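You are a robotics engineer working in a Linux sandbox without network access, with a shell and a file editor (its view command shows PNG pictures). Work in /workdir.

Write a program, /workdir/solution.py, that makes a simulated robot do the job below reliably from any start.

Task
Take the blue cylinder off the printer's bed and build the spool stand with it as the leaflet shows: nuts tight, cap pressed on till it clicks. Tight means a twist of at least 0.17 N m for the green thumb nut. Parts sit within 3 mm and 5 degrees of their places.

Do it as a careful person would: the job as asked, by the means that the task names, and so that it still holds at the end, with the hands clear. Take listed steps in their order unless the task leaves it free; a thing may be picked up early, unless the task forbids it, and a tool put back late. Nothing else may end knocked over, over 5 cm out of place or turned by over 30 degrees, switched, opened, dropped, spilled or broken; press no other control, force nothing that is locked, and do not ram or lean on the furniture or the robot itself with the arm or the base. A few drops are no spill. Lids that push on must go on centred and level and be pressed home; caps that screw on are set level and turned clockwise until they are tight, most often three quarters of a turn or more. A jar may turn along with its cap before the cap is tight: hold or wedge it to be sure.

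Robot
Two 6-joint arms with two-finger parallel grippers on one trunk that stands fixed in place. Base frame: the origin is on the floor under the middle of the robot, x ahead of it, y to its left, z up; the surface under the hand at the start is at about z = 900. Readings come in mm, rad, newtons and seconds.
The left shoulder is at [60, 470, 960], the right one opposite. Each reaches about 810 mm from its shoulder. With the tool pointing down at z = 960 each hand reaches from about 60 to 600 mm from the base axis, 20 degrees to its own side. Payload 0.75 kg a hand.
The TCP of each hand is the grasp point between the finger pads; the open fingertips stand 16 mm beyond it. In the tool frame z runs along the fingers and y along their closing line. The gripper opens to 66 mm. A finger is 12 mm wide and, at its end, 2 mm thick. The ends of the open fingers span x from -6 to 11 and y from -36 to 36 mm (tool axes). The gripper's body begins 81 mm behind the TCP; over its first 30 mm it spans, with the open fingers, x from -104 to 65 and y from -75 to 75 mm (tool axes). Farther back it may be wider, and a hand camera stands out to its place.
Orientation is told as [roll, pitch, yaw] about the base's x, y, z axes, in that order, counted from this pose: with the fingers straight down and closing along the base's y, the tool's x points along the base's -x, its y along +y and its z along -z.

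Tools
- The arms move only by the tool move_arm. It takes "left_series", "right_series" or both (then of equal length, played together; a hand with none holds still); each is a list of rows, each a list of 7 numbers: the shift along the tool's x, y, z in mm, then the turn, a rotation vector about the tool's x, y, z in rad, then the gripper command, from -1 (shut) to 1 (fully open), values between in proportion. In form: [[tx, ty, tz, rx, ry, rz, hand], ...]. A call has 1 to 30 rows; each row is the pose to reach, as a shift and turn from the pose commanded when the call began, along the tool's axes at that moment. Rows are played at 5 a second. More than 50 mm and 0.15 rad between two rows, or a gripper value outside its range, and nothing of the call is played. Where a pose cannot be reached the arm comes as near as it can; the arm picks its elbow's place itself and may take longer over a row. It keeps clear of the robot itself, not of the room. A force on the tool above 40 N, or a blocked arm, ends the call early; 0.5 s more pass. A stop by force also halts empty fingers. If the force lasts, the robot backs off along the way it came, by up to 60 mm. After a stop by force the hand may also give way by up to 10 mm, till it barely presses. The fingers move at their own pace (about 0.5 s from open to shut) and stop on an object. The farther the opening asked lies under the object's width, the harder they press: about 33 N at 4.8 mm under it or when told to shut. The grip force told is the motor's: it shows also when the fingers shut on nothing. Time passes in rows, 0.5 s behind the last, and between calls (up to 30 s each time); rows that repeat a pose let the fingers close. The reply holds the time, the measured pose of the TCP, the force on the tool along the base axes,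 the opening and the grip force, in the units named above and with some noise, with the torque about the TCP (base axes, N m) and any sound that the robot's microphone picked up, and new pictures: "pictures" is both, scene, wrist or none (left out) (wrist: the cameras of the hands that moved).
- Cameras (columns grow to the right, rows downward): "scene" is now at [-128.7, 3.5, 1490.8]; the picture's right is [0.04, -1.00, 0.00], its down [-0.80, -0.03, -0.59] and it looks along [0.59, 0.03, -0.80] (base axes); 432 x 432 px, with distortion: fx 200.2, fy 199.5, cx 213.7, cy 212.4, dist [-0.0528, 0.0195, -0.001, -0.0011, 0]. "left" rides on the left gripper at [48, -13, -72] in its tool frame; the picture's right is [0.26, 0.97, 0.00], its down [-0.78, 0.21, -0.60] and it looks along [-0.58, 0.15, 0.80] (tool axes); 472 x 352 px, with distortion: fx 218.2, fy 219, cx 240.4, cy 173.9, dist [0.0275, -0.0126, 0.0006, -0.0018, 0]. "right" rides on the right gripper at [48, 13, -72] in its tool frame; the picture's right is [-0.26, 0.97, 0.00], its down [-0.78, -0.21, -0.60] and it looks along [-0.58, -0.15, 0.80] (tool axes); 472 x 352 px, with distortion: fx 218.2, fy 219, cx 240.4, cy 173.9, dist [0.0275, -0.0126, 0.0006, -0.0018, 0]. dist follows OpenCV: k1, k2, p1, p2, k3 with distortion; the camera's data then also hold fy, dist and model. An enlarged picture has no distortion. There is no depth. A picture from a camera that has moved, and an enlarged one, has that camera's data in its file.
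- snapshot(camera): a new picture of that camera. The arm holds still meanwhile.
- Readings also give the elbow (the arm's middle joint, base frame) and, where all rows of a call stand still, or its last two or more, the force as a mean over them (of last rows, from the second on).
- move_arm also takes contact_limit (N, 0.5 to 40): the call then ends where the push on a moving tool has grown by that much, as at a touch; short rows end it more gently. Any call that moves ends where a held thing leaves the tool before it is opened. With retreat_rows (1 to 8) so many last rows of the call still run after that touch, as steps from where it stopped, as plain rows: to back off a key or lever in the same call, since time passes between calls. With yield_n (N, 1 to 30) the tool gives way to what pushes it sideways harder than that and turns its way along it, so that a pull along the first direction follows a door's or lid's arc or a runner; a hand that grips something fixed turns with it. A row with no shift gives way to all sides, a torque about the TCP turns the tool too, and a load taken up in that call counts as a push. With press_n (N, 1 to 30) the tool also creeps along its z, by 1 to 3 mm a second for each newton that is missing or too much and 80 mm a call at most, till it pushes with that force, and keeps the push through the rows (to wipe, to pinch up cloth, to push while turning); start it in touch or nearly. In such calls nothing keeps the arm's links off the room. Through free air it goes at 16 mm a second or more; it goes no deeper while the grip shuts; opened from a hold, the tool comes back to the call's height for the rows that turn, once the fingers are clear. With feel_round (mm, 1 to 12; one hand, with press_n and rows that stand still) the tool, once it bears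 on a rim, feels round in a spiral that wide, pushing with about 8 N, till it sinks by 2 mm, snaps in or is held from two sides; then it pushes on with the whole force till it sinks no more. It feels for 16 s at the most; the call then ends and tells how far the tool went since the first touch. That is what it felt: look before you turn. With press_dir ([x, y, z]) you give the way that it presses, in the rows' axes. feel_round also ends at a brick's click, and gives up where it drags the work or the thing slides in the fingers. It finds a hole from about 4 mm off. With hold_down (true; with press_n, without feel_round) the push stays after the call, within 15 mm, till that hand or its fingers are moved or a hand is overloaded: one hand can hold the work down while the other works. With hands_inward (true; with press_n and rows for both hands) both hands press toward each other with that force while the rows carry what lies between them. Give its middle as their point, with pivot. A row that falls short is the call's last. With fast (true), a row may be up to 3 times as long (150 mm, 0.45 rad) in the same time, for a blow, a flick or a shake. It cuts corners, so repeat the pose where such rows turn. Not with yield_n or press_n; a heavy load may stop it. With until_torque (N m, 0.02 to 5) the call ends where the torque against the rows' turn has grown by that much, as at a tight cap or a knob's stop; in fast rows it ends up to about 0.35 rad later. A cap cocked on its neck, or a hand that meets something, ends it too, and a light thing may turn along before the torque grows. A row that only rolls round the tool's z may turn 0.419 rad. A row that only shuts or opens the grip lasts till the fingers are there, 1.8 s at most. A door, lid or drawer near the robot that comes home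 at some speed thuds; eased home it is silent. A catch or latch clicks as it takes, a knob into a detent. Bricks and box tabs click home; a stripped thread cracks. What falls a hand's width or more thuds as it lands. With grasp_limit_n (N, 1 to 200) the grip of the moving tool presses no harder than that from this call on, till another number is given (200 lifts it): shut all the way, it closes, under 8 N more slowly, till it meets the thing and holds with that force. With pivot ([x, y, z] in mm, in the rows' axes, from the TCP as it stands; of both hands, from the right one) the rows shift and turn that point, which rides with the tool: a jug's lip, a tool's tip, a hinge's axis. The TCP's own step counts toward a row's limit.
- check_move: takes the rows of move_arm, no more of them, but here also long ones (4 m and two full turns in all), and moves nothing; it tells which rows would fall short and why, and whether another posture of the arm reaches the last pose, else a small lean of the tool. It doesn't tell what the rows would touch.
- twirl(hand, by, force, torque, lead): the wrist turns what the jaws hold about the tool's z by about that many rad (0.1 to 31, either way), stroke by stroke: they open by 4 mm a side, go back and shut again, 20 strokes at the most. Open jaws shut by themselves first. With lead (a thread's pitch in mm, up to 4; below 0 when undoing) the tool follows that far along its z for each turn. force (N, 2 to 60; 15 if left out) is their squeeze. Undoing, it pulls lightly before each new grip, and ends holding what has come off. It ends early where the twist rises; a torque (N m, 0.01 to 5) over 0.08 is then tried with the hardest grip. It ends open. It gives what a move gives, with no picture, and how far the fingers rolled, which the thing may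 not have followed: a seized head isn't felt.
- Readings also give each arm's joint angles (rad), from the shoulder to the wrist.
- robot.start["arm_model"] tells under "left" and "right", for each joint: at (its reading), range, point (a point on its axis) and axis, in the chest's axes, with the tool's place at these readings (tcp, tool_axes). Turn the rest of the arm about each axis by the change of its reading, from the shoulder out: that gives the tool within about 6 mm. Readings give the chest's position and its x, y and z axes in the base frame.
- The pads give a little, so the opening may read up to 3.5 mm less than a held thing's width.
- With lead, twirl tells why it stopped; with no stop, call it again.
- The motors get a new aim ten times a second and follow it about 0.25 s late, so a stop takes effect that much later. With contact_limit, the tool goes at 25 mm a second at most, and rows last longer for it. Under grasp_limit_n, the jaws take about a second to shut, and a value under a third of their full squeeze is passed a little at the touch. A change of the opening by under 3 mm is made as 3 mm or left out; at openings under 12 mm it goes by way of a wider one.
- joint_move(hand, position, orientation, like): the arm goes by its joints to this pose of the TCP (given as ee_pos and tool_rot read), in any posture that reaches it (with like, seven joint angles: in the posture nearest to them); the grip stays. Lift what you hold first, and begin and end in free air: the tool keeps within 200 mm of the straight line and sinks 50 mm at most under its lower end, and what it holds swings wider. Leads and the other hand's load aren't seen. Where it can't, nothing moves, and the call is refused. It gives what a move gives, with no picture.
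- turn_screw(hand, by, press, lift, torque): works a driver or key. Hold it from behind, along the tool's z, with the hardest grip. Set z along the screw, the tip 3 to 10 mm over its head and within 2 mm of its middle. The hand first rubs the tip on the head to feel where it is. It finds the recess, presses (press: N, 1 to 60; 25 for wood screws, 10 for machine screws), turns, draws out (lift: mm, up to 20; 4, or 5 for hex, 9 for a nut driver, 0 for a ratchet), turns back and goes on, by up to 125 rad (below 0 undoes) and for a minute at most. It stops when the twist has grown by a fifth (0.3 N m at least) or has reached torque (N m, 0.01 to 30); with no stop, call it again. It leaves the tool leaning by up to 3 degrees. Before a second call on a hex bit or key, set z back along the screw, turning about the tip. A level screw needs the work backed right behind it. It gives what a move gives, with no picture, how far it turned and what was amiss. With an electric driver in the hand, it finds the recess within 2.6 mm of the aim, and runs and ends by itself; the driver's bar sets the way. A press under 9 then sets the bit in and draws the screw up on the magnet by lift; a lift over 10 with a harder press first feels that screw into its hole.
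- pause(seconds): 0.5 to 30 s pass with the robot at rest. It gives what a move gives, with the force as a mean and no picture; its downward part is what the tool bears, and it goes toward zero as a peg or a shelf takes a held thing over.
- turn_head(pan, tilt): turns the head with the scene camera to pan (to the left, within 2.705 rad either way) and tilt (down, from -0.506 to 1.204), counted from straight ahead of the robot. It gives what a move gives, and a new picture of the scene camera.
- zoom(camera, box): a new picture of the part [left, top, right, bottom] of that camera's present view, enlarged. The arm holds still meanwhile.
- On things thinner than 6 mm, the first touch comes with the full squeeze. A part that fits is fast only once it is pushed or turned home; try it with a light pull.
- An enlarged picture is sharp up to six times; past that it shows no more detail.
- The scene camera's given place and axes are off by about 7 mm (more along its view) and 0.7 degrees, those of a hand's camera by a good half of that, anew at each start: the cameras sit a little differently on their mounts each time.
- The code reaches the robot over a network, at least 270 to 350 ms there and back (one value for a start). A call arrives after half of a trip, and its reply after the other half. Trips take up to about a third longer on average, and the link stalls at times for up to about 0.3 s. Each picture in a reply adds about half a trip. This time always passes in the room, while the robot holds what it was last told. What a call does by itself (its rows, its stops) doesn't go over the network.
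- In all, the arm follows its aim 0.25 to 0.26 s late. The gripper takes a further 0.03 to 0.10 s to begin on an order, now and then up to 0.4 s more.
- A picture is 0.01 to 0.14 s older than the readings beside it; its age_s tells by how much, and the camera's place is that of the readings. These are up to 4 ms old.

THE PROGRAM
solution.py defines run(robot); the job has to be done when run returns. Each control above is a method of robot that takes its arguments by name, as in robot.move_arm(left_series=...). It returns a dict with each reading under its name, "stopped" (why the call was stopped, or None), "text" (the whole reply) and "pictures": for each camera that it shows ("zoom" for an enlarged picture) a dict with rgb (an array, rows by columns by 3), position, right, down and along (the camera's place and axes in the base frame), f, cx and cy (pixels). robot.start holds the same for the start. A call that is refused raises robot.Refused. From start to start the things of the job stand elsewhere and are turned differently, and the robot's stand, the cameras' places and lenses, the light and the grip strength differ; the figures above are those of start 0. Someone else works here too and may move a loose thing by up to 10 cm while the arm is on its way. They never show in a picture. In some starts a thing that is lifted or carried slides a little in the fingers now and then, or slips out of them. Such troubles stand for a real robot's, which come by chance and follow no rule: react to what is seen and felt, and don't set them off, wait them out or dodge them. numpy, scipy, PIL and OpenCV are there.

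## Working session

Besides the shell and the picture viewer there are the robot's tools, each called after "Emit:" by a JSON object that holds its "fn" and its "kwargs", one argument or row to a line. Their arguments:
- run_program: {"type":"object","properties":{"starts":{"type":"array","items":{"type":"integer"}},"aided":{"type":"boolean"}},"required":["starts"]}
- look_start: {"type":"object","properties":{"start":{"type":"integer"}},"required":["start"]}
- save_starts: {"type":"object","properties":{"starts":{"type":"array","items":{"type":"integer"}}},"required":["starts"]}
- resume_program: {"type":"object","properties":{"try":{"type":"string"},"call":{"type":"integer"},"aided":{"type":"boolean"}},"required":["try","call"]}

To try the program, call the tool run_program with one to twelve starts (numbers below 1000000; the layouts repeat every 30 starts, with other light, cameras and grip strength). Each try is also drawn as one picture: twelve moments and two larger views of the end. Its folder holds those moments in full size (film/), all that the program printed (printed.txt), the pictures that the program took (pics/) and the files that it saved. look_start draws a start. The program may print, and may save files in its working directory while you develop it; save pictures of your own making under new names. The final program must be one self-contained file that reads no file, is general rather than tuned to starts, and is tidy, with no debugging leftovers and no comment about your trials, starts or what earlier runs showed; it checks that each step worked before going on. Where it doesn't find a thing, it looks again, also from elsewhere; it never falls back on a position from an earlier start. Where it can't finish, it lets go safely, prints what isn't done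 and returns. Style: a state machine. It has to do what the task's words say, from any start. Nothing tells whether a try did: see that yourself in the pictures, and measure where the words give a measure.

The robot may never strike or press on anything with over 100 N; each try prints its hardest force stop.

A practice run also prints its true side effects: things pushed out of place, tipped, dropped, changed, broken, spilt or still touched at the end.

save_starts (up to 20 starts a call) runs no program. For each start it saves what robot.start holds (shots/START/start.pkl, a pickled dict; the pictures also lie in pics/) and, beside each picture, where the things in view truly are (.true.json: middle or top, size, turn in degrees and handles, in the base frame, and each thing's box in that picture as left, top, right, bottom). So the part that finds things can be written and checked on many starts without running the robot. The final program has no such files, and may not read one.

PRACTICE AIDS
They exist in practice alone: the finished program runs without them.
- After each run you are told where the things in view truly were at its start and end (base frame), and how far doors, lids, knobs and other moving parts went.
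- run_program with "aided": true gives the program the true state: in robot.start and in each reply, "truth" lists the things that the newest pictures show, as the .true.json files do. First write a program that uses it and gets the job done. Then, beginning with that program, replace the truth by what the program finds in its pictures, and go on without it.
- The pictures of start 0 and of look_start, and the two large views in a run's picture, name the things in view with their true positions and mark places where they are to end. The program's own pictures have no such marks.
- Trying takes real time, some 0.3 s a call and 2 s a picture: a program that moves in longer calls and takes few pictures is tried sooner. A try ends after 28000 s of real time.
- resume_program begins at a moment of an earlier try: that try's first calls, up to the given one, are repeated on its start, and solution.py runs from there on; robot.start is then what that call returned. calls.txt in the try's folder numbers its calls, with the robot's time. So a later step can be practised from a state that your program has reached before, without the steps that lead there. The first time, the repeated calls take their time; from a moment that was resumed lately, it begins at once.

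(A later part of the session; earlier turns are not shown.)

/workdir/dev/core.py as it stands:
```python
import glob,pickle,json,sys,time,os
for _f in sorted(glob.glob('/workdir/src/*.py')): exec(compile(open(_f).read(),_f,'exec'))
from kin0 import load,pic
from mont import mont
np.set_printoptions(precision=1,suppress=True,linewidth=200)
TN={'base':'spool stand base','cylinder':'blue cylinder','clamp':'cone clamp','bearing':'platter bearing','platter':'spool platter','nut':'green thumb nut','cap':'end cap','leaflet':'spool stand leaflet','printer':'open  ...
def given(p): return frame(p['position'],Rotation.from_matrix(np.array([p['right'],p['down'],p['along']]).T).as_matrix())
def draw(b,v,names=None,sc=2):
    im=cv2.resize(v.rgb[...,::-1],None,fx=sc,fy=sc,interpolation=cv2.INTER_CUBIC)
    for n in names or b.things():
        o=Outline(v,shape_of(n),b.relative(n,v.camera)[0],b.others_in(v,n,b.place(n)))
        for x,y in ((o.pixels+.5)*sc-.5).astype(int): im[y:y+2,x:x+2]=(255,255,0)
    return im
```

```bash
cd /workdir && cat src/10_geometry.py src/20_shapes.py
```

```text
"""Builds the spool stand: cylinder, clamp, two nuts, bearing, platter, cap.

The outlines of the parts are fitted to the pictures, and one Kalman filter turns the fits into
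the places of the parts together with the errors of the joints and cameras. A state machine plans,
makes and checks one step of the leaflet after the other. Lengths are in mm, angles in rad.
"""
import itertools
import re
from dataclasses import dataclass, field

import cv2
import numpy as np
from scipy.spatial.distance import cdist
from scipy.spatial.transform import Rotation

TABLE_Z = 900.0
SIDES, OTHER = ("left", "right"), {"left": "right", "right": "left"}
UP = np.array([0.0, 0.0, 1.0])


class Setback(Exception):
    """A step did not work out, and the state machine has to take stock."""


# ---------------------------------------------------------------- poses

def frame(place=(0, 0, 0), axes=None):
    pose = np.eye(4)
    pose[:3, 3] = place
    if axes is not None:
        pose[:3, :3] = axes
    return pose


def turned(x=0.0, y=0.0, z=0.0):
    """The pose that is turned by this rotation vector."""
    return frame(axes=cv2.Rodrigues(np.array([x, y, z], float))[0])


def raised(pose, height):
    return frame(UP * height) @ pose


def inverse(pose):
    return frame(-pose[:3, :3].T @ pose[:3, 3], pose[:3, :3].T)


def carry(pose, points):
    return np.asarray(points) @ pose[:3, :3].T + pose[:3, 3]


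def from_twist(twist):
    return frame(twist[:3]) @ turned(*twist[3:])


def to_twist(pose):
    return np.r_[pose[:3, 3], Rotation.from_matrix(pose[:3, :3]).as_rotvec()]


def blend(start, end, share):
    return start @ from_twist(share * to_twist(inverse(start) @ end))


def apart(start, end):
    """How far, and by how much of a turn, two poses differ."""
    return length(to_twist(inverse(start) @ end).reshape(2, 3))


def adjoint(pose):
    """Takes a small twist from the pose's own axes to those of its parent."""
    axes = pose[:3, :3]
    return np.block([[axes, np.cross(pose[:3, 3], axes.T).T], [np.zeros((3, 3)), axes]])


def bearing_of(vector):
    return float(np.arctan2(vector[1], vector[0]))


def tilt_of(pose):
    return float(np.arccos(np.clip(pose[2, 2], -1, 1)))


def wrapped(angle, period=2 * np.pi):
    return (angle + period / 2) % period - period / 2


def length(vectors):
    return np.linalg.norm(vectors, axis=-1)


def circle(radius, height, count):
    angles = np.arange(count) * 2 * np.pi / count
    return np.c_[radius * np.cos(angles), radius * np.sin(angles), np.full(count, float(height))]


# ---------------------------------------------------------------- the arm's build

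SHOULDER = {"left": np.array([60.0, 470.0, 960.0]), "right": np.array([60.0, -470.0, 960.0])}
UPPER_ARM, FOREARM, HAND, ELBOW_CRANK = 305.85, 300.0, 199.71, 0.196
JOINT_AXIS = (2, 1, 1, 2, 1, 2)
JOINT_LOW = np.array([-2.9, -1.6, 0.52, -1.42, -1.6, -2.85])
JOINT_HIGH = np.array([2.9, 1.17, 2.85, 1.42, 2.08, 2.85])
FULL_OPENING, FINGERTIP = 66.0, 16.0


def link_frames(side, q):
    """The frames of waist, shoulder, elbow, forearm, wrist and tool."""
    waist = frame(SHOULDER[side]) @ turned(z=q[0])
    shoulder = waist @ turned(y=q[1])
    elbow = shoulder @ frame(UPPER_ARM * np.array([np.sin(ELBOW_CRANK), 0, np.cos(ELBOW_CRANK)])) @ turned(y=q[2])
    forearm = elbow @ frame(UP * FOREARM) @ turned(z=q[3])
    wrist = forearm @ turned(y=q[4])
    return waist, shoulder, elbow, forearm, wrist, wrist @ frame(UP * HAND) @ turned(z=q[5])


def tool_at(side, q):
    return link_frames(side, q)[-1]


def joint_twists(side, q):
    """How each joint moves the tool, as twists about the base's origin."""
    return np.array([np.r_[np.cross(link[:3, 3], link[:3, axis]), link[:3, axis]]
                     for link, axis in zip(link_frames(side, q), JOINT_AXIS)]).T


def joints_for(side, pose):
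    """The joint angles for a pose of the tool, or None where it is out of reach."""
    wrist = pose[:3, 3] - HAND * pose[:3, 2] - SHOULDER[side]
    span = length(wrist)
    cosine = (span ** 2 - UPPER_ARM ** 2 - FOREARM ** 2) / (2 * UPPER_ARM * FOREARM)
    if abs(cosine) > 0.985:
        return None
    bend = np.arccos(cosine)
    upper = np.arccos(wrist[2] / span) - np.arctan2(FOREARM * np.sin(bend), UPPER_ARM + FOREARM * cosine)
    rest = (turned(z=bearing_of(wrist)) @ turned(y=upper + bend))[:3, :3].T @ pose[:3, :3]
    roll = np.arctan(rest[1, 2] * rest[0, 2] / max(rest[0, 2] ** 2, 0.0025))
    rest = turned(z=-roll)[:3, :3] @ rest
    if abs(rest[1, 2]) > 0.02:
        return None
    return np.array([bearing_of(wrist), upper - ELBOW_CRANK, bend + ELBOW_CRANK, roll,
                     np.arctan2(rest[0, 2], rest[2, 2]), np.arctan2(rest[1, 0], rest[1, 1])])


def tool_pose(place, heading, lean):
    """Fingers that close level and across the heading, and lean from straight down towards it."""
    return frame(place) @ turned(z=heading) @ turned(y=np.pi - lean)


def heading_to(side, place):
    return bearing_of(np.asarray(place)[:2] - SHOULDER[side][:2])


def camera_mount(side):
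    sign = 1 if side == "left" else -1
    axes = [[0.256 * sign, 0.9667, 0], [-0.7757, 0.2055 * sign, -0.5967], [-0.5768, 0.1528 * sign, 0.8025]]
    return frame((48.2, -12.9 * sign, -72), Rotation.from_matrix(np.transpose(axes)).as_matrix())


FINGER_BALLS = np.array([(x * sign, y, z, radius) for sign in (-1, 1) for x, y, z, radius in (
    (3, 1, 12, 4), (5, 3, 3, 5), (6, 5, -8, 7), (8, 7, -21, 9), (10, 9, -36, 12), (11, 10, -53, 13),
    (10, 10, -70, 13))], float)
PALM_BALLS = np.array([(x, y, -97, 16) for x in (-13, 13) for y in range(-60, 61, 20)]
                      + [(x, y, z, 22) for x, z in ((-83, -103), (-52, -116)) for y in (-13, 13)]
                      + [(51, y, -78, 14) for y in (-13, 13)]
                      + [(0, 0, z, 36) for z in (-135, -168, -200)], float)


def finger_faces(opening):
    """For each finger the planes (normal, offset) that bound it, in the tool's frame."""
    half = opening / 2
    faces = np.array([(0, 0, 1, FINGERTIP + 1.5), (1, 0, 0.295, 12.5), (-1, 0, 0.295, 12.5),
                      (0, -1, 0, -half), (0, 1, 0.29, half + 9.5), (0, 0, -1, 75)])
    return faces, faces * (1, -1, 1, 1)


def body_balls(side, q, opening):
    """Balls (x, y, z, radius) that cover the fingers first, then the hand and the arm."""
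    _, shoulder, elbow, forearm, _, tool = link_frames(side, q)
    finger = FINGER_BALLS + (0, opening / 2, 0, 0)
    hand = np.vstack([finger, finger * (1, -1, 1, 1), PALM_BALLS])
    return np.vstack([
        np.c_[carry(tool, hand[:, :3]), hand[:, 3]],
        np.c_[carry(forearm, [(-5, 0, -35), (-8, 0, -70)]), np.full(2, 40)],
        np.c_[carry(elbow, np.arange(0, 201, 33)[:, None] * UP), np.full(7, 30)],
        np.c_[np.linspace(shoulder[:3, 3], elbow[:3, 3], 6), np.full(6, 42)]])


# ---------------------------------------------------------------- shapes
# Each solid gives its outline as seen from an eye: points, tangents, outward normals and the
# sign of the step in the picture's channel on the way out (0: either).

class Lathe:
    """A turned solid; its profile (radius, height) runs outwards, upwards and back inwards."""

    def __init__(self, profile, x=0.0, step=-1, skip=()):
        self.profile, self.origin = np.array(profile, float), np.array([x, 0.0, 0.0])
        self.step, self.skip = step, skip
        self.runs = np.roll(self.profile, -1, 0) - self.profile
        self.normals = self.runs[:, ::-1] * (1, -1) / length(self.runs)[:, None]
        cells = np.round((self.profile + (0, 1)) * 5).astype(np.int32)
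        self.section = cv2.fillPoly(np.zeros(cells.max(0)[::-1] + 2, np.uint8), [cells], 1)

    def holds(self, points):
        rows = np.clip((points[..., 2] + 1.1) * 5, 0, self.section.shape[0] - 1)
        radius = np.hypot(points[..., 0] - self.origin[0], points[..., 1])
        columns = np.minimum((radius + 0.1) * 5, self.section.shape[1] - 1)
        return self.section[rows.astype(int), columns.astype(int)] > 0

    def outline(self, eye):
        eye = eye - self.origin
        for i, (radius, height) in enumerate(self.profile):
            before, after, run = self.normals[i - 1], self.normals[i], self.runs[i]
            if radius > 0 and i not in self.skip and before[0] * after[1] > before[1] * after[0]:
                out = circle(1, 0, int(20 + 2.2 * radius))
                points = out * radius + UP * height
                faces = [((eye - points) * (out * n[0] + UP * n[1])).sum(1) > 0 for n in (before, after)]
                points, out = points[faces[0] != faces[1]], out[faces[0] != faces[1]]
                mean = (before + after) / length(before + after)
                yield points + self.origin, np.cross(UP, out), out * mean[0] + UP * mean[1], self.step
            if radius > 0 and after[0] > 0.1:
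                cosine = (radius - (eye[2] - height) * after[1] / after[0]) / max(length(eye[:2]), 1e-6)
                count = max(1, int(length(run) / (1.2 if radius < 13 else 2.5)))
                shares = (np.arange(count)[:, None] + 0.5) / count
                for sign in (-1, 1) if abs(cosine) < 1 else ():
                    out = turned(z=bearing_of(eye) + sign * np.arccos(cosine))[:3, 0]
                    along = out * run[0] + UP * run[1]
                    yield (self.origin + out * radius + UP * height + shares * along, along / length(along),
                           out * after[0] + UP * after[1], self.step)


class Block:
    """A box; with no step it only hides what lies behind it."""

    def __init__(self, low, high, step=-1, pose=np.eye(4)):
        self.ends, self.step, self.pose = np.array([low, high], float), step, pose

    def holds(self, points):
        points = carry(inverse(self.pose), points)
        return ((points > self.ends[0]) & (points < self.ends[1])).all(-1)

    def distance(self, points):
        beyond = abs(carry(inverse(self.pose), points) - self.ends.mean(0)) - (self.ends[1] - self.ends[0]) / 2
        return length(np.maximum(beyond, 0)) + np.minimum(beyond.max(-1), 0)

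    def skin(self):
        return carry(self.pose, list(itertools.product(*self.ends.T)))

    def outline(self, eye):
        axes = self.pose[:3, :3].T
        for a, i, j in itertools.product(range(3), (0, 1), (0, 1)) if self.step is not None else ():
            b, c = (a + 1) % 3, (a + 2) % 3
            along = np.arange(self.ends[0, a] + 2, self.ends[1, a] - 1.5, 3.5)
            points = np.zeros((len(along), 3))
            points[:, a], points[:, b], points[:, c] = along, self.ends[i, b], self.ends[j, c]
            points = carry(self.pose, points)
            one, other = axes[b] * (2 * i - 1), axes[c] * (2 * j - 1)
            rim = ((eye - points) @ one > 0) != ((eye - points) @ other > 0)
            yield points[rim], axes[a], (one + other) / np.sqrt(2), self.step


class Rim:
    """A circle on a flat face, across which the shade changes."""

    def __init__(self, radius, height, step, pose=np.eye(4)):
        count = int(20 + 2 * radius)
        self.points = carry(pose, circle(radius, height, count))
        self.out, self.axis, self.step = circle(1, 0, count) @ pose[:3, :3].T, pose[:3, 2], step

    def holds(self, points):
        return np.zeros(points.shape[:-1], bool)

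    def outline(self, eye):
        sight = eye - self.points
        seen = sight @ self.axis > 0.12 * length(sight)
        yield self.points[seen], np.cross(self.axis, self.out[seen]), self.out[seen], self.step


class Drum:
    """A plain cylinder to keep clear of."""

    def __init__(self, radius, low, high, x=0.0):
        self.radius, self.low, self.high, self.x = radius, low, high, x

    def distance(self, points):
        out = np.hypot(points[..., 0] - self.x, points[..., 1]) - self.radius
        over = np.maximum(points[..., 2] - self.high, self.low - points[..., 2])
        return np.hypot(np.maximum(out, 0), np.maximum(over, 0)) + np.minimum(np.maximum(out, over), 0)

    def skin(self):
        heights = np.linspace(self.low, self.high, 2 + int((self.high - self.low) / 25))
        return np.vstack([circle(self.radius, z, int(6 + self.radius / 3)) for z in heights]) + (self.x, 0, 0)


@dataclass
class Shape:
    """A kind of thing: how it looks, what room it takes, how it is spotted and at which tilts it can lie."""
    channel: str
    solids: list
    bulk: list
    marks: tuple = ()
    heading_marks: tuple = ()
    tilts: tuple = ()

    def __post_init__(self):
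        self.skin = np.vstack([solid.skin() for solid in self.bulk])
        self.middle = self.skin.mean(0)
        self.round = not any(isinstance(solid, Block) for solid in self.solids)

    @property
    def rims(self):
        return np.vstack([circle(*corner, 24) + solid.origin for solid in self.solids if isinstance(solid, Lathe)
                          for corner in solid.profile])

    def lying(self, tilt):
        """The pose in which it rests tipped about its x axis, with its middle over the origin."""
        tipped = turned(x=tilt) @ frame(-self.middle)
        return raised(tipped, -carry(tipped, self.rims)[:, 2].min())


def ring_marks(*pairs):
    """Pairs of circles (radius, height); the channel is stronger on the first than on the second."""
    return tuple(np.vstack([circle(*pair[k], 16) for pair in pairs]) for k in (0, 1))


STUD_X, STUD_TOP, PLATE_TOP, RING_TOP = 62.0, 63.0, 14.0, 19.0
POST_HEIGHT, CYLINDER_HEIGHT, CAP_HEIGHT, BED_HEIGHT = 32.0, 136.0, 21.0, 93.0
RIB_COUNT, ON_SIDE = 24, np.pi / 2
RIB = 2 * np.pi / RIB_COUNT
PLATE_EDGE = np.array([(x, y * 55, 8) for x in range(-75, 76, 25) for y in (-1, 1)]
                      + [(x * 90, y, 8) for x in (-1, 1) for y in range(-40, 41, 20)], float)
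CLAMP_SPINE = np.array([(x * sign, 0, 31) for x in (40, 46, 52, 68) for sign in (-1, 1)] * 2, float)
SHAFT_SPINE = np.array([(0, 0, z) for z in range(55, 130, 10)] * 2, float)
ACROSS = np.repeat([(0, 1.0, 0), (0, -1.0, 0)], 8, axis=0)
SHEET = frame((0, 0, 3)) @ turned(y=-1.06)
PANEL = SHEET @ frame((46.5, 0, 0))
LABEL = np.array([(0, y, 386) for y in (-125, -110, -90, 90, 110, 125)], float)

SHAPES = {
    "base": Shape(
        "grey", [Block((-89.7, -54.5, 2.3), (89.7, 54.5, 12.9), 1), Rim(33, 18.6, 1), Rim(36.7, 18.6, -1)]
        + [Lathe([(0, 36), (2.85, 36), (2.85, 61.6), (1.5, 63), (0, 63)], x, 0, (1,)) for x in (-STUD_X, STUD_X)],
        [Block((-90, -55, 0), (90, 55, PLATE_TOP)), Drum(37, 0, 19)]
        + [Drum(3, 0, STUD_TOP, x) for x in (-STUD_X, STUD_X)],
        ring_marks(((34.8, 18.6), (26, 18.6)), ((34.8, 18.6), (43, 18.6))),
        (PLATE_EDGE * (1.14, 1.22, 1), PLATE_EDGE * (0.92, 0.86, 1))),
    "cylinder": Shape(
        "blue", [Lathe([(0, 0), (30.5, 0), (31, 0.5), (31, 10.5), (15.1, 47.3), (15, 130), (10, 136), (0, 136)])],
        [Drum(31, 0, 22), Drum(24, 22, 42), Drum(15, 42, CYLINDER_HEIGHT)],
        (np.vstack([SHAFT_SPINE, circle(25, 3, 16)[4:13], (0, 0, 128)]),
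         np.vstack([SHAFT_SPINE + 22 * ACROSS, circle(39, 0, 16)[4:13], (0, 0, 150)])), tilts=(0, 1.7)),
    "clamp": Shape(
        "red", [Lathe([(29, 22.7), (31.1, 22.7), (31.1, 33.6), (23.2, 50), (16, 50), (16, 48)]),
                Block((29, -8.9, 24.3), (55, 8.9, 31.8)), Block((-55, -8.9, 24.3), (-29, 8.9, 31.8))]
        + [Lathe([(0, 0), (9.2, 0), (9.2, 31.5), (8.5, 32.2), (0, 32.2)], x) for x in (-STUD_X, STUD_X)],
        [Drum(31, 23, 40), Drum(26, 40, 50)] + [Drum(9.5, 0, POST_HEIGHT, x) for x in (-62, 62)]
        + [Drum(10, 25, POST_HEIGHT, x) for x in (-49, -37, 37, 49)],
        ring_marks(((19.5, 50), (54, 35)), ((26, 42), (54, 35))),
        (CLAMP_SPINE, CLAMP_SPINE + 28 * ACROSS), tilts=(0, 0.81)),
    "nut": Shape(
        "green", [Lathe([(0, 0), (7.8, 0), (7.8, 4.6), (11.5, 4.6), (12.3, 5.4), (12.3, 13.1), (10.4, 15), (0, 15)]),
                  Rim(3.3, 15, 1)],
        [Drum(12.5, 0, 15)], ring_marks(((8, 15), (24, 8))), tilts=(0, 0.88, ON_SIDE, np.pi)),
    "bearing": Shape(
        "grey", [Lathe([(16.5, 0), (27.3, 0), (27.3, 12), (16.5, 12)], step=0, skip=range(4)),
                 Rim(16.7, 12, 0), Rim(19.5, 12, -1), Rim(24.3, 12, 1), Rim(27.2, 12, 0)],
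        [Drum(27.5, 0, 12)], ring_marks(((18, 12), (21.9, 12)), ((25.9, 12), (21.9, 12)))),
    "platter": Shape(
        "grey", [Lathe([(16.2, 0), (50, 0), (50, 4), (25, 4), (25, 52), (16.2, 52)], step=0, skip=range(6)),
                 Rim(16.2, 52, 1), Rim(24.7, 52, -1), Rim(50, 4, -1)],
        [Drum(50, 0, 4), Drum(25, 4, 52)],
        ring_marks(((20.5, 52), (13, 52)), ((22, 52), (8, 52)), ((45, 4), (56, 2)))),
    "cap": Shape(
        "red", [Lathe([(0, 0), (21.1, 0), (21.1, 17.8), (18, 21.1), (0, 21.1)])],
        [Drum(21, 0, 21)], ring_marks(((15, 21), (36, 10)), ((6, 21), (36, 10))), tilts=(0, ON_SIDE, np.pi)),
    "leaflet": Shape(
        "grey", [Block((-34.3, -56, 0), (34.3, 56, 0.1), 1, PANEL), Rim(31.1, 0.2, -1, PANEL),
                 Block((0, -78, -4), (299, 342, -1), None, SHEET)],
        [Block((-3, -79, -6), (302, 343, 2), pose=SHEET), Block((0, -79, 0), (193, 343, 4))],
        (carry(PANEL, circle(23, 0, 16)[[1, 3, 5, 7, 9, 11, 13, 15] * 2]),
         carry(PANEL, [(x, y, 0) for x in (-27, -18, 18, 27) for y in (-48, -38, 38, 48)]))),
    "printer": Shape(
        "grey", [Block((0, -130.7, 375.7), (0.1, 130.7, 396.4))],
        [Block((-6, 125, 0), (130, 180, 430)), Block((-22, -400, 0), (150, -187, 430)),
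         Block((-6, -190, 345), (130, 130, 430)), Block((10, -190, 272), (130, 80, 350)),
         Block((-45, -122, 0), (160, 62, 92)), Block((-73, -92, 0), (0, 33, 68)), Block((-6, -190, 0), (130, 130, 60))],
        (np.vstack([LABEL, LABEL, LABEL[[0, 5] * 3]]),
         np.vstack([LABEL + 16 * UP, LABEL - 16 * UP, LABEL[[0, 5] * 3] * (1, 1.1, 1)]))),
}


def kind_of(name):
    return name.split()[0]


def shape_of(name):
    return SHAPES[kind_of(name)]
```

```bash
cd /workdir && cat src/30_vision.py src/40_belief.py
```

```text
# ---------------------------------------------------------------- pictures

COLOURED = 24


class View:
    """One picture, split into channels that each bring out a kind of part."""

    def __init__(self, camera, picture, balls=np.zeros((0, 4)), wedges=()):
        self.camera, self.rgb = camera, picture["rgb"]
        self.size = np.array(self.rgb.shape[1::-1])
        self.focal = np.array([picture["f"], picture.get("fy", picture["f"])])
        self.centre = np.array([picture["cx"], picture["cy"]])
        self.distortion = picture.get("dist", np.zeros(5))
        self.balls, self.wedges = balls, wedges
        image = cv2.GaussianBlur(self.rgb.astype(np.float32), (0, 0), 0.7)
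        pale = image[(image.min(2) > 0.62 * image.max(2)) & (image.min(2) > 50) & (image.max(2) < 245)]
        if len(pale) > 500:
            image /= np.median(pale / pale.mean(1, keepdims=True), axis=0)
        red, green, blue = image.transpose(2, 0, 1)
        self.channels = {"grey": (red + green + blue) / 3, "red": red - green, "blue": blue - red,
                         "green": green - (red + blue) / 2}

    def pixels(self, points):
        """Where points, given in the camera's frame, lie in the picture."""
        depth = np.maximum(points[..., 2], 1.0)
        x, y = points[..., 0] / depth, points[..., 1] / depth
        k1, k2, p1, p2 = self.distortion[:4]
        square = np.minimum(x * x + y * y, 3)
        bulge = 1 + k1 * square + k2 * square ** 2 + 2 * np.clip(p1 * y + p2 * x, -0.02, 0.02)
        return np.stack([x * bulge + p2 * square, y * bulge + p1 * square], -1) * self.focal + self.centre

    def shows(self, pixels):
        return ((pixels > 3) & (pixels < self.size - 4)).all(-1)

    def sees(self, points):
        """Which points lie in the picture with none of the robot's balls and wedges in front of them."""
        free = self.shows(self.pixels(points)) & (points[:, 2] > 15)
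        shares = np.clip(points @ self.balls[:, :3].T / length(points)[:, None] ** 2, 0, 1)
        free &= (length(shares[..., None] * points[:, None] - self.balls[:, :3]) > self.balls[:, 3]).all(1)
        for faces in self.wedges:
            rates = points @ faces[:, :3].T + 1e-9
            shares = faces[:, 3] / rates
            free &= np.where(rates < 0, shares, 0).max(1) >= np.where(rates > 0, shares, 1).min(1).clip(max=1)
        return free

    def slopes(self, pose, points):
        """How the pixels of a body's points move with each part of its twist."""
        here = self.pixels(carry(pose, points))
        return np.stack([self.pixels(carry(pose @ from_twist(step), points)) - here
                         for step in np.eye(6) * 1e-4], -1) / 1e-4


def sample(image, pixels):
    return cv2.remap(image, pixels.astype(np.float32), None, cv2.INTER_LINEAR, borderMode=cv2.BORDER_REPLICATE)


class Outline:
    """The edges of a shape that a view should show, with the shape at a pose in the camera's frame."""

    SIGHT_STEPS = np.r_[np.arange(1.5, 16, 1.0), np.arange(16, 170, 2.5)][:, None]

    def __init__(self, view, shape, pose, others):
        eye = inverse(pose)[:3, 3]
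        rows = [np.c_[points, np.broadcast_to(along, points.shape), np.broadcast_to(out, points.shape),
                      np.full(len(points), step)]
                for solid in shape.solids for points, along, out, step in solid.outline(eye)]
        rows = np.vstack(rows + [np.zeros((0, 10))])
        self.whole = len(rows)
        rows = rows[view.sees(carry(pose, rows[:, :3]))]
        sight = (eye - rows[:, :3]) / length(eye - rows[:, :3])[:, None]
        rays = (rows[:, :3] + 0.3 * (rows[:, 6:9] + UP * (rows[:, 8:9] >= 0)))[:, None] \
            + sight[:, None] * np.minimum(self.SIGHT_STEPS, length(eye - rows[:, :3])[:, None, None])
        free = np.ones(len(rows), bool)
        for other, where in [(shape, pose)] + others:
            local = carry(inverse(where) @ pose, rays)
            for solid in other.solids:
                free &= ~solid.holds(local).any(1)
        rows = rows[free]
        self.points, self.steps = rows[:, :3], rows[:, 9]
        self.pixels = view.pixels(carry(pose, self.points))
        along, out = (view.pixels(carry(pose, self.points + 0.1 * rows[:, k:k + 3])) - self.pixels for k in (3, 6))
        self.along = along / np.maximum(length(along), 1e-9)[:, None]
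        across = self.along[:, ::-1] * (-1, 1)
        self.across = across * np.sign((across * out).sum(1))[:, None]

    def signed(self, slopes):
        return np.where(self.steps[:, None] == 0, abs(slopes), slopes * self.steps[:, None])

    def best_shift(self, image, spread):
        """The shift in the picture, within about this covariance, that puts most of it on edges."""
        reach = min(3 * np.sqrt(np.linalg.eigvalsh(spread)[1]), 120)
        stride = max(1.5, reach / 30)
        line = np.arange(-np.ceil(reach / stride), np.ceil(reach / stride) + 1) * stride
        shifts = np.stack(np.meshgrid(line, line), -1).reshape(-1, 2)
        image = cv2.GaussianBlur(image, (0, 0), stride * 0.6)
        ahead, behind = (sample(image, (self.pixels + s * self.across)[:, None] + shifts) for s in (stride, -stride))
        score = np.sqrt(np.clip(self.signed(ahead - behind), 0, 50)).mean(0)
        score *= 1 - 0.015 * (shifts @ np.linalg.inv(spread) * shifts).sum(1)
        return shifts[score.argmax()]

    def nearest_edges(self, view, channel, pixels, reach, grain):
        """For each point the pixel of the edge across it, whether there is one, and its strength."""
        offsets = np.arange(-reach - 1, reach + 1.01, 0.5)

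        def steps(image, span):
            ahead, behind = (sum(sample(image, (pixels + k * self.along)[:, None]
                                        + self.across[:, None] * (offsets + shift)[:, None]) for k in (-1, 0, 1))
                             for shift in (span, -span))
            return (ahead - behind) / 3

        slopes = self.signed(steps(view.channels[channel], 0.5))
        if channel == "grey":
            slopes -= self.signed(steps(view.channels[channel], 4)).clip(0) / 8
        else:
            hue = np.clip(self.signed(steps(view.channels[channel], 5 * grain)) / 25, 0, 1)
            slopes = hue * np.hypot(slopes.clip(0), steps(view.channels["grey"], 0.5))
        before, here, after = slopes[:, :-2], slopes[:, 1:-1], slopes[:, 2:]
        peaks = (here >= before) & (here > after) & (here > 2.2)
        score = peaks * np.sqrt(abs(here)) * np.exp(-0.5 * (offsets[1:-1] / reach) ** 2)
        best = np.arange(len(score)), score.argmax(1)
        fine = 0.25 * (before - after)[best] / np.minimum((before - 2 * here + after)[best], -1e-3)
        found = score[best] > 0
        return pixels + self.across * (found * (offsets[1:-1][best[1]] + fine))[:, None], found, here[best]


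@dataclass
class Fit:
    """A shape's pose in the camera's frame, with what the picture alone says about it."""
    pose: np.ndarray
    quality: float = 0.0
    share: float = 0.0
    contrast: float = 0.0
    information: np.ndarray = None
    pull: np.ndarray = None

    def good(self, bar=0.6):
        return self.quality > bar and self.contrast > 4.5


def fit_shape(view, shape, guess, spread, others=()):
    """Moves a shape from a guess with this covariance until its outline lies on the picture's edges."""
    image, pose, firmness = view.channels[shape.channel], guess, np.linalg.inv(spread)
    outline = Outline(view, shape, pose, list(others))
    if len(outline.points) < 12:
        return Fit(pose)
    middle = outline.points.mean(0, keepdims=True) * (UP if shape.round else 1)
    scale = view.focal[0] / length(carry(pose, middle))[0]
    slopes = view.slopes(pose, middle)[0]
    blur = slopes @ spread @ slopes.T + np.eye(2)
    if np.trace(blur) > 8:
        pose = pose @ from_twist(spread @ slopes.T @ np.linalg.solve(blur, outline.best_shift(image, blur)))
    grain = np.hypot(0.3, 0.12 * scale)
    reaches = [36, 30, 24, 20] * int(np.trace(blur) > (25 * grain) ** 2) + [16, 10, 6, 4]
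    for stage, reach in enumerate(np.ceil(np.array(reaches) * grain)):
        if stage % 2 == 0:
            outline = Outline(view, shape, pose, list(others))
        if len(outline.points) < 12:
            return Fit(pose)
        edges, found, strength = outline.nearest_edges(
            view, shape.channel, view.pixels(carry(pose, outline.points)), reach, grain)
        slopes = np.einsum("nk,nkj->nj", outline.across, view.slopes(pose, outline.points))
        slopes[:, 5] *= not shape.round
        for _ in range(5):
            misses = ((edges - view.pixels(carry(pose, outline.points))) * outline.across).sum(1)
            weights = found / (1 + (3 * misses / reach) ** 2) ** 2 * min(0.3, 16 / len(found)) / grain ** 2
            information, pull = slopes.T @ (slopes * weights[:, None]), slopes.T @ (weights * misses)
            step = np.linalg.solve(information + firmness, pull + firmness @ to_twist(inverse(pose) @ guess))
            pose = pose @ from_twist(step)
    on_edge = found & (abs(misses) < 2.6 * grain)
    contrast = float(np.median(strength[on_edge])) if on_edge.any() else 0.0
    return Fit(pose, on_edge.mean(), len(found) / outline.whole, contrast, information, pull - information @ step)


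def candidates(view, camera, shape, level, region, count):
    """Upright poses on a level, within a region (low and high corner), where a shape's marks show best."""
    to_camera, image = inverse(camera), view.channels[shape.channel]
    pad = int(max(abs(points[:, :2]).max() for points in shape.marks)) + 1
    low, size = np.array(region[0], int), (np.array(region[1]) - region[0]).astype(int)
    grid = np.stack(np.meshgrid(*(np.arange(-pad, n + pad) for n in size), indexing="ij"), -1) + low
    flat = (grid @ to_camera[:3, :2].T + to_camera[:3, 3]).astype(np.float32)
    layers = {}

    def shade(point):
        x, y, z = np.round(point + (pad, pad, level)).astype(int)
        if z not in layers:
            pixels = view.pixels(flat + to_camera[:3, 2] * z)
            layers[z] = np.where(view.shows(pixels), sample(image, pixels), np.nan)
        return layers[z][x:x + size[0], y:y + size[1]]

    score = sum(np.nan_to_num(np.tanh((shade(a) - shade(b)) / 35)) for a, b in zip(*shape.marks)) / len(shape.marks[0])
    for _ in range(count):
        x, y = np.unravel_index(score.argmax(), score.shape)
        if score[x, y] < 0.2:
            return
        score[max(x - 15, 0):x + 16, max(y - 15, 0):y + 16] = 0
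        yield best_heading(view, camera, shape, frame((*(low + (x, y)), level)))


def fallen_candidates(view, camera, shape, level, region):
    """For each way in which a shape can lie, the poses within a region that best cover a patch of its colour."""
    _, labels, sizes, middles = cv2.connectedComponentsWithStats(np.uint8(view.channels[shape.channel] > COLOURED))
    patches = [label for label in np.argsort(-sizes[:, 4])[:10] if label and sizes[label, 4] > 60]

    def under(pixel, height):
        ray = camera[:3, :3] @ np.r_[(pixel - view.centre) / view.focal, 1]
        return (camera[:3, 3] + ray * (level + height - camera[2, 3]) / min(ray[2], -1e-3))[:2]

    for label, tilt in itertools.product(patches, shape.tilts):
        rest, patch, found = shape.lying(tilt), labels == label, []
        height = carry(rest, shape.middle)[2]
        place = under(middles[label], height)
        if (place < region[0]).any() or (place > region[1]).any():
            continue
        for heading in [0] if shape.round and tilt % np.pi == 0 else np.radians(np.arange(0, 360, 10)):
            pose = frame((*place, level)) @ turned(z=heading) @ rest
            pose[:2, 3] += place - under(np.argwhere(cover(view, shape, inverse(camera) @ pose).T).mean(0), height)
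            mask = cover(view, shape, inverse(camera) @ pose)
            found.append(((mask & patch).sum() / (mask | patch).sum(), pose))
        yield from (pose for k, (score, pose) in enumerate(found)
                    if score >= max(0.45, found[k - 1][0], found[(k + 1) % len(found)][0]))


def cover(view, shape, pose):
    """The pixels that a shape covers at this pose in the camera's frame."""
    mask = np.zeros(view.rgb.shape[:2], np.uint8)
    for solid in shape.bulk:
        corners = view.pixels(carry(pose, solid.skin())).clip(0, view.size - 1)
        cv2.fillConvexPoly(mask, cv2.convexHull(np.int32(corners.round())), 1)
    return mask > 0


def best_heading(view, camera, shape, pose):
    """The pose, turned by up to a right angle so that the shape's heading marks show best."""
    if not shape.heading_marks:
        return pose
    poses = [pose @ turned(z=heading) for heading in np.radians(np.arange(-90, 90, 3))]
    strong, weak = (sample(view.channels[shape.channel],
                           np.array([view.pixels(carry(inverse(camera) @ pose, points)) for pose in poses]))
                    for points in shape.heading_marks)
    return poses[np.tanh((strong - weak) / 60).sum(1).argmax()]


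def rib_angle(view, pose):
    """How the ribs of a nut at this pose in the camera's frame are turned, up to a whole rib."""
    out, eye = circle(1, 0, 360), inverse(pose)[:3, 3]
    facing, wave = (out[:, :2] @ eye[:2] / length(eye[:2]) - 0.5).clip(0), 0
    for height in (7, 9, 11):
        points = carry(pose, 12.1 * out + height * UP)
        weights = facing * view.sees(points) + 1e-9
        shades = np.log(sample(view.channels["grey"], view.pixels(points)[None])[0] + 5)
        wave += np.fft.rfft((shades - np.average(shades, weights=weights)) * weights)[RIB_COUNT]
    return -np.angle(wave) / RIB_COUNT


# ---------------------------------------------------------------- what is where

RESTING = np.array([8, 8, 0.2, 0.002, 0.002, 0.08])
ASTRAY = np.array([8, 8, 2.5, 0.07, 0.07, 0.3])
JOINT_ERROR = (0.02, 0.008, 0.012, 0.05, 0.05, 0.06)
WOBBLE = np.array([0.4, 0.4, 0.5, 0.003, 0.003, 0.003])
FIT_FLOOR = np.diag(np.square([0.1, 0.1, 0.1, 0.002, 0.002, 0.002]))


class Belief:
    """A Kalman filter over a tree of poses: hands, cameras and things, and the joints' zero errors."""

    def __init__(self):
        self.parent, self.local, self.slot = {}, {}, {}
        self.spread = np.zeros((0, 0))
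        self.read = {}
        self.zero = {side: np.zeros(6) for side in SIDES}
        for side in SIDES:
            self.reset(side + " joints", JOINT_ERROR)
            self.put(side, None, np.eye(4), WOBBLE)
            self.put(side + " camera", side, camera_mount(side), (3, 3, 4, 0.006, 0.006, 0.006))

    def reset(self, name, sigma):
        if name not in self.slot:
            self.slot[name] = slice(len(self.spread), len(self.spread) + 6)
            self.spread = np.pad(self.spread, (0, 6))
        self.spread[self.slot[name]] = self.spread[:, self.slot[name]] = 0
        self.loosen(name, sigma)

    def loosen(self, name, sigma):
        """Adds doubt about a pose; that of a thing is given in level axes, however the thing lies."""
        axes = np.kron(np.eye(2), self.pose(name)[:3, :3]) if name in self.things() else np.eye(6)
        self.spread[self.slot[name], self.slot[name]] += axes.T @ np.diag(np.square(sigma)) @ axes

    def put(self, name, parent, local, sigma):
        self.parent[name], self.local[name] = parent, local
        self.reset(name, sigma)

    def forget(self, name):
        self.parent.pop(name, None)
        self.local.pop(name, None)

    def things(self):
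        return [name for name in self.local if kind_of(name) in SHAPES]

    def joints(self, side):
        return self.read[side] + self.zero[side]

    def arm_moved(self, side, reading):
        """Takes a new reading of the joints; what was known of the hand's wobble fades with the way."""
        keep = np.exp(-length(reading - self.read.get(side, reading)) / 0.5)
        self.read[side] = reading
        self.local[side] = blend(np.eye(4), self.local[side], keep)
        self.spread[self.slot[side]] *= keep
        self.spread[:, self.slot[side]] *= keep
        self.loosen(side, WOBBLE * np.sqrt(1 - keep ** 2))

    def pose(self, name):
        if name is None:
            return np.eye(4)
        above = tool_at(name, self.joints(name)) if name in SIDES else self.pose(self.parent[name])
        return above @ self.local[name]

    def place(self, name):
        return self.pose(name)[:3, 3]

    def sensitivity(self, name):
        if name is None:
            return np.zeros((6, len(self.spread)))
        rows = self.sensitivity(self.parent[name])
        rows[:, self.slot[name]] = adjoint(self.pose(name))
        if name in SIDES:
            rows[:, self.slot[name + " joints"]] = joint_twists(name, self.joints(name))
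        return rows

    def relative(self, name, other):
        """A pose in another's frame, and how its twist depends on the filter's errors."""
        pose = self.pose(name)
        slopes = adjoint(inverse(pose)) @ (self.sensitivity(name) - self.sensitivity(other))
        return inverse(self.pose(other)) @ pose, slopes

    def attach(self, name, parent):
        self.local[name], slopes = self.relative(name, parent)
        self.parent[name] = parent
        change = np.eye(len(self.spread))
        change[self.slot[name]] = slopes
        self.spread = change @ self.spread @ change.T

    def correct(self, slopes, misses, noise, gate=np.inf):
        """The Kalman update; it is left out where the misses are beyond the gate."""
        weight = np.linalg.inv(slopes @ self.spread @ slopes.T + noise)
        if misses @ weight @ misses > gate:
            return False
        gain = self.spread @ slopes.T @ weight
        change = gain @ misses
        self.spread = self.spread - gain @ slopes @ self.spread
        self.spread = (self.spread + self.spread.T) / 2
        for name in self.local:
            self.local[name] = self.local[name] @ from_twist(change[self.slot[name]])
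        for side in SIDES:
            self.zero[side] += change[self.slot[side + " joints"]]
        return True

    def others_in(self, view, name, place):
        """The known things that may stand between a view's camera and a place."""
        camera = self.pose(view.camera)
        way = np.linspace(place, camera[:3, 3], 30)
        return [(shape_of(other), inverse(camera) @ self.pose(other)) for other in self.things()
                if other != name and self.distance(other, way).min() < 95]

    def distance(self, name, points):
        local = carry(inverse(self.pose(name)), points)
        return np.min([solid.distance(local) for solid in shape_of(name).bulk], axis=0)

    def match(self, view, name):
        guess, slopes = self.relative(name, view.camera)
        spread = 2 * slopes @ self.spread @ slopes.T + 9 * FIT_FLOOR
        return fit_shape(view, shape_of(name), guess, spread, self.others_in(view, name, self.place(name)))

    def accept(self, view, name, fit):
        """Learns from a fit, if it is a good one and agrees with what is known."""
        on_stud = kind_of(name) == "nut" and self.parent[name] == "base"
        if not fit.good(0.42 if on_stud else 0.6):
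            return False
        guess, slopes = self.relative(name, view.camera)
        values, vectors = np.linalg.eigh(fit.information)
        vectors, roots = vectors[:, values > 1e-4].T, np.sqrt(values[values > 1e-4])
        whiten = roots[:, None] * vectors
        misses = whiten @ to_twist(inverse(guess) @ fit.pose) + vectors @ fit.pull / roots
        return self.correct(whiten @ slopes, misses, np.eye(len(roots)) + whiten @ FIT_FLOOR @ whiten.T, gate=40)

    def see(self, views, name, doubt=None):
        """Whether any of the views shows a thing where it is expected, or else within a wider doubt."""
        seen = any([self.accept(view, name, self.match(view, name)) for view in views])
        if not seen and doubt is not None:
            before = self.spread.copy()
            self.loosen(name, doubt)
            seen = self.see(views, name)
            if not seen:
                self.spread = before
        return seen

    def pin(self, name, guide, seat, sigma):
        """Learns that a thing sits upright in a seat that is known from its guide."""
        pose, slopes = self.pose(name), self.relative(name, guide)[1]
        misses = to_twist(inverse(pose) @ frame(seat[:3, 3]) @ turned(z=bearing_of(pose[:, 0])))
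        self.correct(slopes[:5], misses[:5], np.diag(np.square(sigma)))

    def taken(self, view, name, pose):
        """Whether another known thing fills the place of a pose, or one of the same kind is in line with it."""
        eye, middle = self.place(view.camera), carry(pose, shape_of(name).middle)
        sight = (middle - eye) / length(middle - eye)
        return any(self.distance(other, middle) < 0 or kind_of(other) == kind_of(name)
                   and length(np.cross(carry(self.pose(other), shape_of(name).middle) - eye, sight)) < 16
                   for other in self.things() if other != name and other != "printer")

    def onto_base(self, view, pose):
        """A pose on the bench, moved up along the line of sight where that puts it on the base's plate."""
        sight = self.place(view.camera) - pose[:3, 3]
        higher = frame(sight * PLATE_TOP / sight[2]) @ pose
        on_plate = "base" in self.local and self.distance("base", (*higher[:2, 3], TABLE_Z + PLATE_TOP / 2)) < 0
        return higher if on_plate else pose

    def discover(self, views, name, region, level=TABLE_Z, astray=False):
        """Whether a thing is found standing in a region or, if it has gone astray, lying there in any way."""
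        self.forget(name)
        shape, sigma, found = shape_of(name), ASTRAY if astray else RESTING, []
        for view in views:
            camera = self.pose(view.camera)
            poses = list(candidates(view, camera, shape, level, region, 4))
            if astray:
                poses += fallen_candidates(view, camera, shape, level, region)
                poses = [self.onto_base(view, pose) for pose in poses]
            for pose in poses:
                if not self.taken(view, name, pose):
                    self.put(name, None, pose, sigma * (0.3, 0.3, 1, 1, 1, 0.3))
                    fit = fit_shape(view, shape, inverse(camera) @ pose,
                                    self.spread[self.slot[name], self.slot[name]] + 100 * FIT_FLOOR,
                                    self.others_in(view, name, pose[:3, 3]))
                    if fit.good() and fit.share > 0.4:
                        found.append((fit.quality * (fit.share * min(fit.contrast, 15)) ** 0.3, view, pose, fit))
        for _, view, pose, fit in sorted(found, key=lambda entry: -entry[0]):
            self.put(name, None, pose, sigma * (4, 4, 1, 1, 1, 4))
            if self.accept(view, name, fit):
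                return True
        self.forget(name)
        return False
```

```bash
cd /workdir && cat dev/tail.py dev/st.py dev/tplan.py dev/resume.py build.sh
```

```text
# ======== DEV TAIL
import pickle, traceback, time, sys
np.set_printoptions(precision=1, suppress=True, linewidth=220)
TN={'base':'spool stand base','cylinder':'blue cylinder','clamp':'cone clamp','bearing':'platter bearing','platter':'spool platter','nut':'green thumb nut','cap':'end cap'}
MID={'base':31.5,'cylinder':68,'clamp':25,'bearing':6,'platter':26,'nut':7.5,'cap':10.5}
TRACE=open('trace.txt','w')
class Log:
    def __init__(s,robot):
        s.r=robot;s.start=robot.start;s.Refused=robot.Refused;s.f=open('log.pkl','wb');s.n=0;s.truth=[];s.t=0;s.put('start',{},robot.start)
    def put(s,name,kw,r):
        d={k:v for k,v in r.items() if k!='pictures'}
        d['pictures']={c:{k:v for k,v in p.items() if k!='rgb'} for c,p in r.get('pictures',{}).items()}
        pickle.dump((s.n,name,kw,d),s.f);s.f.flush()
        if r.get('truth'): s.truth=r['truth']
        s.t=r.get('time_s',s.t)
    def __getattr__(s,name):
        def f(**kw):
            s.n+=1
            r=getattr(s.r,name)(**kw);s.put(name,kw,r)
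            if name!='zoom':
                extra=[l for l in r['text'].split('\n') if l and not l.startswith(('left_','right_','time_s','chest','head pan','truth'))]
                extra=[l for l in extra if not l.startswith('stops so far') and 'mean over' not in l and 'joints allow a turn' not in l]
                extra=[l.replace('; the commanded pose is now the measured one','') for l in extra]
                if extra: T('   TEXT',' | '.join(extra)[:300])
            return r
        return f
def T(*a):
    print(f'{LOG.n:4d} {LOG.t:6.1f}',*a,file=TRACE);TRACE.flush()
def truth_of(name):
    b=JOB.belief
    if kind_of(name) not in TN or name not in b.local: return ''
    c=carry(b.pose(name),(0,0,MID[kind_of(name)]))
    ts=[t for t in LOG.truth if t['name']==TN[kind_of(name)]]
    if not ts: return ''
    t=min(ts,key=lambda t:length(c-t['centre']))
    return f" e{c-t['centre']} tilt{np.degrees(tilt_of(b.pose(name))):.0f}/{t.get('tilt')}"
def wrap(cls,name,after):
    old=getattr(cls,name)
    def new(self,*a,**k):
        r=old(self,*a,**k);after(self,r,*a,**k);return r
    new.__name__=name
    setattr(cls,name,new)
def snap(b): return dict(parent=dict(b.parent),local=dict(b.local),slot=dict(b.slot),spread=b.spread.astype(np.float32),read=dict(b.read),zero={k:v.copy() for k,v in b.zero.items()})
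wrap(Belief,'accept',lambda s,r,view,name,fit:T(f"  see {view.camera[:1]} {name} {'ok' if r else 'NO'} q{fit.quality:.2f} s{fit.share:.2f} c{fit.contrast:.0f}"+truth_of(name)))
wrap(Rig,'view',lambda s,r,*a,**k:r and LOG.put('view',dict(camera=r.camera,balls=r.balls,wedges=r.wedges,belief=snap(s.belief)),{}))
def _fol(s,r,path,*a,**k):
    g=tool_at(s.side,path[-1]);p=tool_at(s.side,s.joints)
    T(f"  go {s.side[0]} {g[:3,3]} miss{p[:3,3]-g[:3,3]} dq{((s.joints-path[-1])*1000).round().astype(int)} F{s.reading('ft_force').round().astype(int)} Tz{s.reading('wrist_torque')[2]} o{s.opening}")
    LOG.put('cmd',dict(side=s.side,command=s.command,read=s.belief.read[s.side],goal=path[-1]-s.belief.zero[s.side],free=k.get('push') is None),{})
wrap(Arm,'follow',_fol)
wrap(Arm,'open_to',lambda s,r,o:T(f"  grip {s.side[0]} {o} -> {s.opening} {s.reading('gripper_force')}"))
def dump(job,name):
    d=dict(state=name,n=LOG.n,belief=snap(job.belief),steps=[dict(vars(s)) for s in job.steps],step=job.steps.index(job.step),arm=job.arm.side,plan=job.plan and dict(vars(job.plan)),
      arms={k:{a:v for a,v in vars(arm).items() if a not in('rig','belief')} for k,arm in job.arms.items()},unc=[a.side for a in job.uncalibrated],
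      plain={k:v for k,v in vars(job).items() if isinstance(v,(int,float,str,np.integer))},heard=job.rig.clicked,
      reply={k:v for k,v in job.rig.reply.items() if k not in('pictures','truth')},lenses={c:{k:v for k,v in p.items() if k!='rgb'} for c,p in LOG.start['pictures'].items()})
    d['belief']['spread']=job.belief.spread
    LOG.put('state',d,{})
def _state(name):
    old=getattr(Job,name)
    def new(self,*a):
        t=self.plan;dump(self,name)
        T('STATE',name,self.step.words,f"{t.side} {t.part} cost{t.cost:.1f} lean{np.pi-tilt_of(t.grip):.2f} h{t.grip[2,3]:.0f} hd{t.heading} sw{t.sweep:.2f}" if name in('take','spin','inspect') else '',f'real{time.time()-T0:.0f}')
        try: return old(self,*a)
        except Setback as e:
            T('SETBACK',e);print(f'[{LOG.n}]',end=' ');raise
    new.__name__=name
    setattr(Job,name,new)
for _n in 'survey choose search calibrate take bring fit check steady spin tighten press inspect set_aside recover finish right'.split():
    if hasattr(Job,_n): _state(_n)
def nuts(): return [(t['centre'][2],t['yaw']) for t in LOG.truth if 'stand base' in t['name'] or 'nut' in t['name'] and length(t['centre']-JOB.belief.place(JOB.step.part))<30]
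wrap(Job,'see_nut',lambda s,r:T(f'  gap {r[0]:.2f} {np.degrees(r[1]):.1f}',nuts()))
wrap(Job,'twist',lambda s,r:T(f'  twist {r:.2f}'))
wrap(Job,'lower',lambda s,r:T(f'  lowered {r:.1f} of {s.step.lands}'))
BLOB=None;T0=time.time()
def run(robot):
    global LOG,JOB
    LOG=Log(robot);t0=time.process_time()
    try:
        if BLOB:
            import base64,zlib
            d=pickle.loads(zlib.decompress(base64.b64decode(BLOB)));LOG.n=d['n']
            LOG.start=dict(d['reply'],pictures={k:dict(p,rgb=np.zeros((432,432,3) if k=='scene' else (352,472,3),np.uint8)) for k,p in d['lenses'].items()})
            JOB=j=Job(LOG);vars(j.belief).update(d['belief']);vars(j).update(d['plain']);j.rig.clicked=bool(d['heard'])
            for s,v in zip(j.steps,d['steps']): vars(s).update({k:v[k] for k in('part','placed','done')})
            for k,v in d['arms'].items(): vars(j.arms[k]).update(v)
            j.step,j.arm,j.plan,j.uncalibrated=j.steps[d['step']],j.arms[d['arm']],d['plan'] and Plan(**d['plan']),[j.arms[k] for k in d['unc']]
            j.survey=getattr(j,d['state'])
        else: JOB=Job(LOG)
        JOB.run()
    except Exception:
        print(traceback.format_exc()[-700:]);T(traceback.format_exc())
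    T('zero',{k:(v*1000).round() for k,v in JOB.belief.zero.items()})
    print('calls',LOG.n,'cpu',round(time.process_time()-t0),'real',round(time.time()-T0))
from rep import *
class FakeRobot:
    class Refused(Exception): pass
def job_at(run,n,k=0):
    d=[kw for m,name,kw,_ in load(rundir(run)) if name=='state' and m==n][k]
    r=FakeRobot();r.start=dict(d['reply'],pictures={k:dict(p,rgb=np.zeros((432,432,3) if k=='scene' else (352,472,3),np.uint8)) for k,p in d['lenses'].items()})
    j=Job(r);vars(j.belief).update(d['belief']);vars(j).update(d['plain'])
    for s,v in zip(j.steps,d['steps']): vars(s).update({k:v[k] for k in('part','placed','done')})
    for k,v in d['arms'].items(): vars(j.arms[k]).update(v)
    j.step,j.arm,j.plan,j.uncalibrated=j.steps[d['step']],j.arms[d['arm']],d['plan'] and Plan(**d['plan']),[j.arms[k] for k in d['unc']]
    return j
from core import *
class FakeRig: pass
def scene(s):
    tr=json.load(open(f'/workdir/shots/{s}/pics/000_scene.true.json'))['things']
    g=lambda n:[t for t in tr if t['name']==TN[n]]
    r=FakeRig();b=r.belief=Belief();r.arms={k:FakeRig() for k in SIDES}
    for k,a in r.arms.items(): a.side,a.joints=k,REST[k]
    P=lambda t,z=900:frame((*t['centre'][:2],z))@turned(z=np.radians(t.get('yaw') or 0))
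    for n in('base','clamp','bearing','platter','cap'): b.put(n,None,P(g(n)[0]),RESTING)
    b.put('cylinder',None,P(g('cylinder')[0],993),RESTING)
    for k,t in zip('ab',g('nut')): b.put('nut '+k,None,P(t),RESTING)
    if g('leaflet'): b.put('leaflet',None,P(g('leaflet')[0])@turned(z=np.pi/2)@frame((-96.5,-132.5,0)),RESTING)
    b.put('printer',None,frame((*(np.array(g('printer')[0]['centre'][:2])+(115,-277.5)),900)),RESTING)
    return r
def sh(p): return (f"{p.side[0]}{p.cost:.0f}/{np.pi-tilt_of(p.grip):.1f}".replace('0.','.') if p.cost<np.inf else 'NONE')+(f"s{p.sweep:.1f}" if p.sweep else '')
if __name__=='__main__':
  for s in map(int,sys.argv[1:]) if len(sys.argv)>1 else range(30):
    r=scene(s);b=r.belief;t0=time.time();out=[];nuts=['nut a','nut b']
    for n,seat,top in(('cylinder',(0,0,14),72),('clamp',(0,0,14),138),('nut',(-62,0,52),76),('nut',(62,0,52),76),('bearing',(0,0,64),154),('platter',(0,0,76),154),('cap',(0,0,138),154)):
        T=b.pose('base')@frame(seat)
        p=min(plan_transfer(r,m,b.pose(m),T,top+14-seat[2]) for m in(nuts if n=='nut' else [n]))
        m=p.part or (nuts[0] if n=='nut' else n);b.put(m,'base',frame(seat),RESTING);out.append(sh(p))
        if n=='nut': nuts.remove(m);k=plan_stroke(r,m);h=plan_press(r,OTHER[k.side],'base',HOLDS,postures=[joints_for(k.side,k.tool(b.pose(m),t)) for t in np.linspace(0,k.sweep,7)]);out.append('('+sh(k)+' '+sh(h)+')')
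        if n=='cap': out.append('('+sh(min(plan_press(r,k,m,[UP*21],[m,'cylinder']) for k in SIDES))+')')
    print(s,int(time.time()-t0),*out)
"""python3 dev/resume.py RUN call -> builds solution.py that resumes at the last state entered at that call"""
import os;os.chdir('/workdir/dev')
from rep import *
import base64,zlib
d=[kw for n,name,kw,_ in load(rundir(sys.argv[1])) if name=='state' and n==int(sys.argv[2])][int(sys.argv[3]) if len(sys.argv)>3 else 0]
open('/tmp/blob.py','w').write('BLOB="'+base64.b64encode(zlib.compress(pickle.dumps(d))).decode()+'"\n')
print(d['state'],d['steps'][d['step']]['words']);os.system('/workdir/build.sh dev/tail.py /tmp/blob.py')
#!/bin/bash
# usage: ./build.sh [extra files appended]
cd /workdir; cat src/*.py "$@" > solution.py; python3 -m py_compile solution.py; rm -rf __pycache__
```

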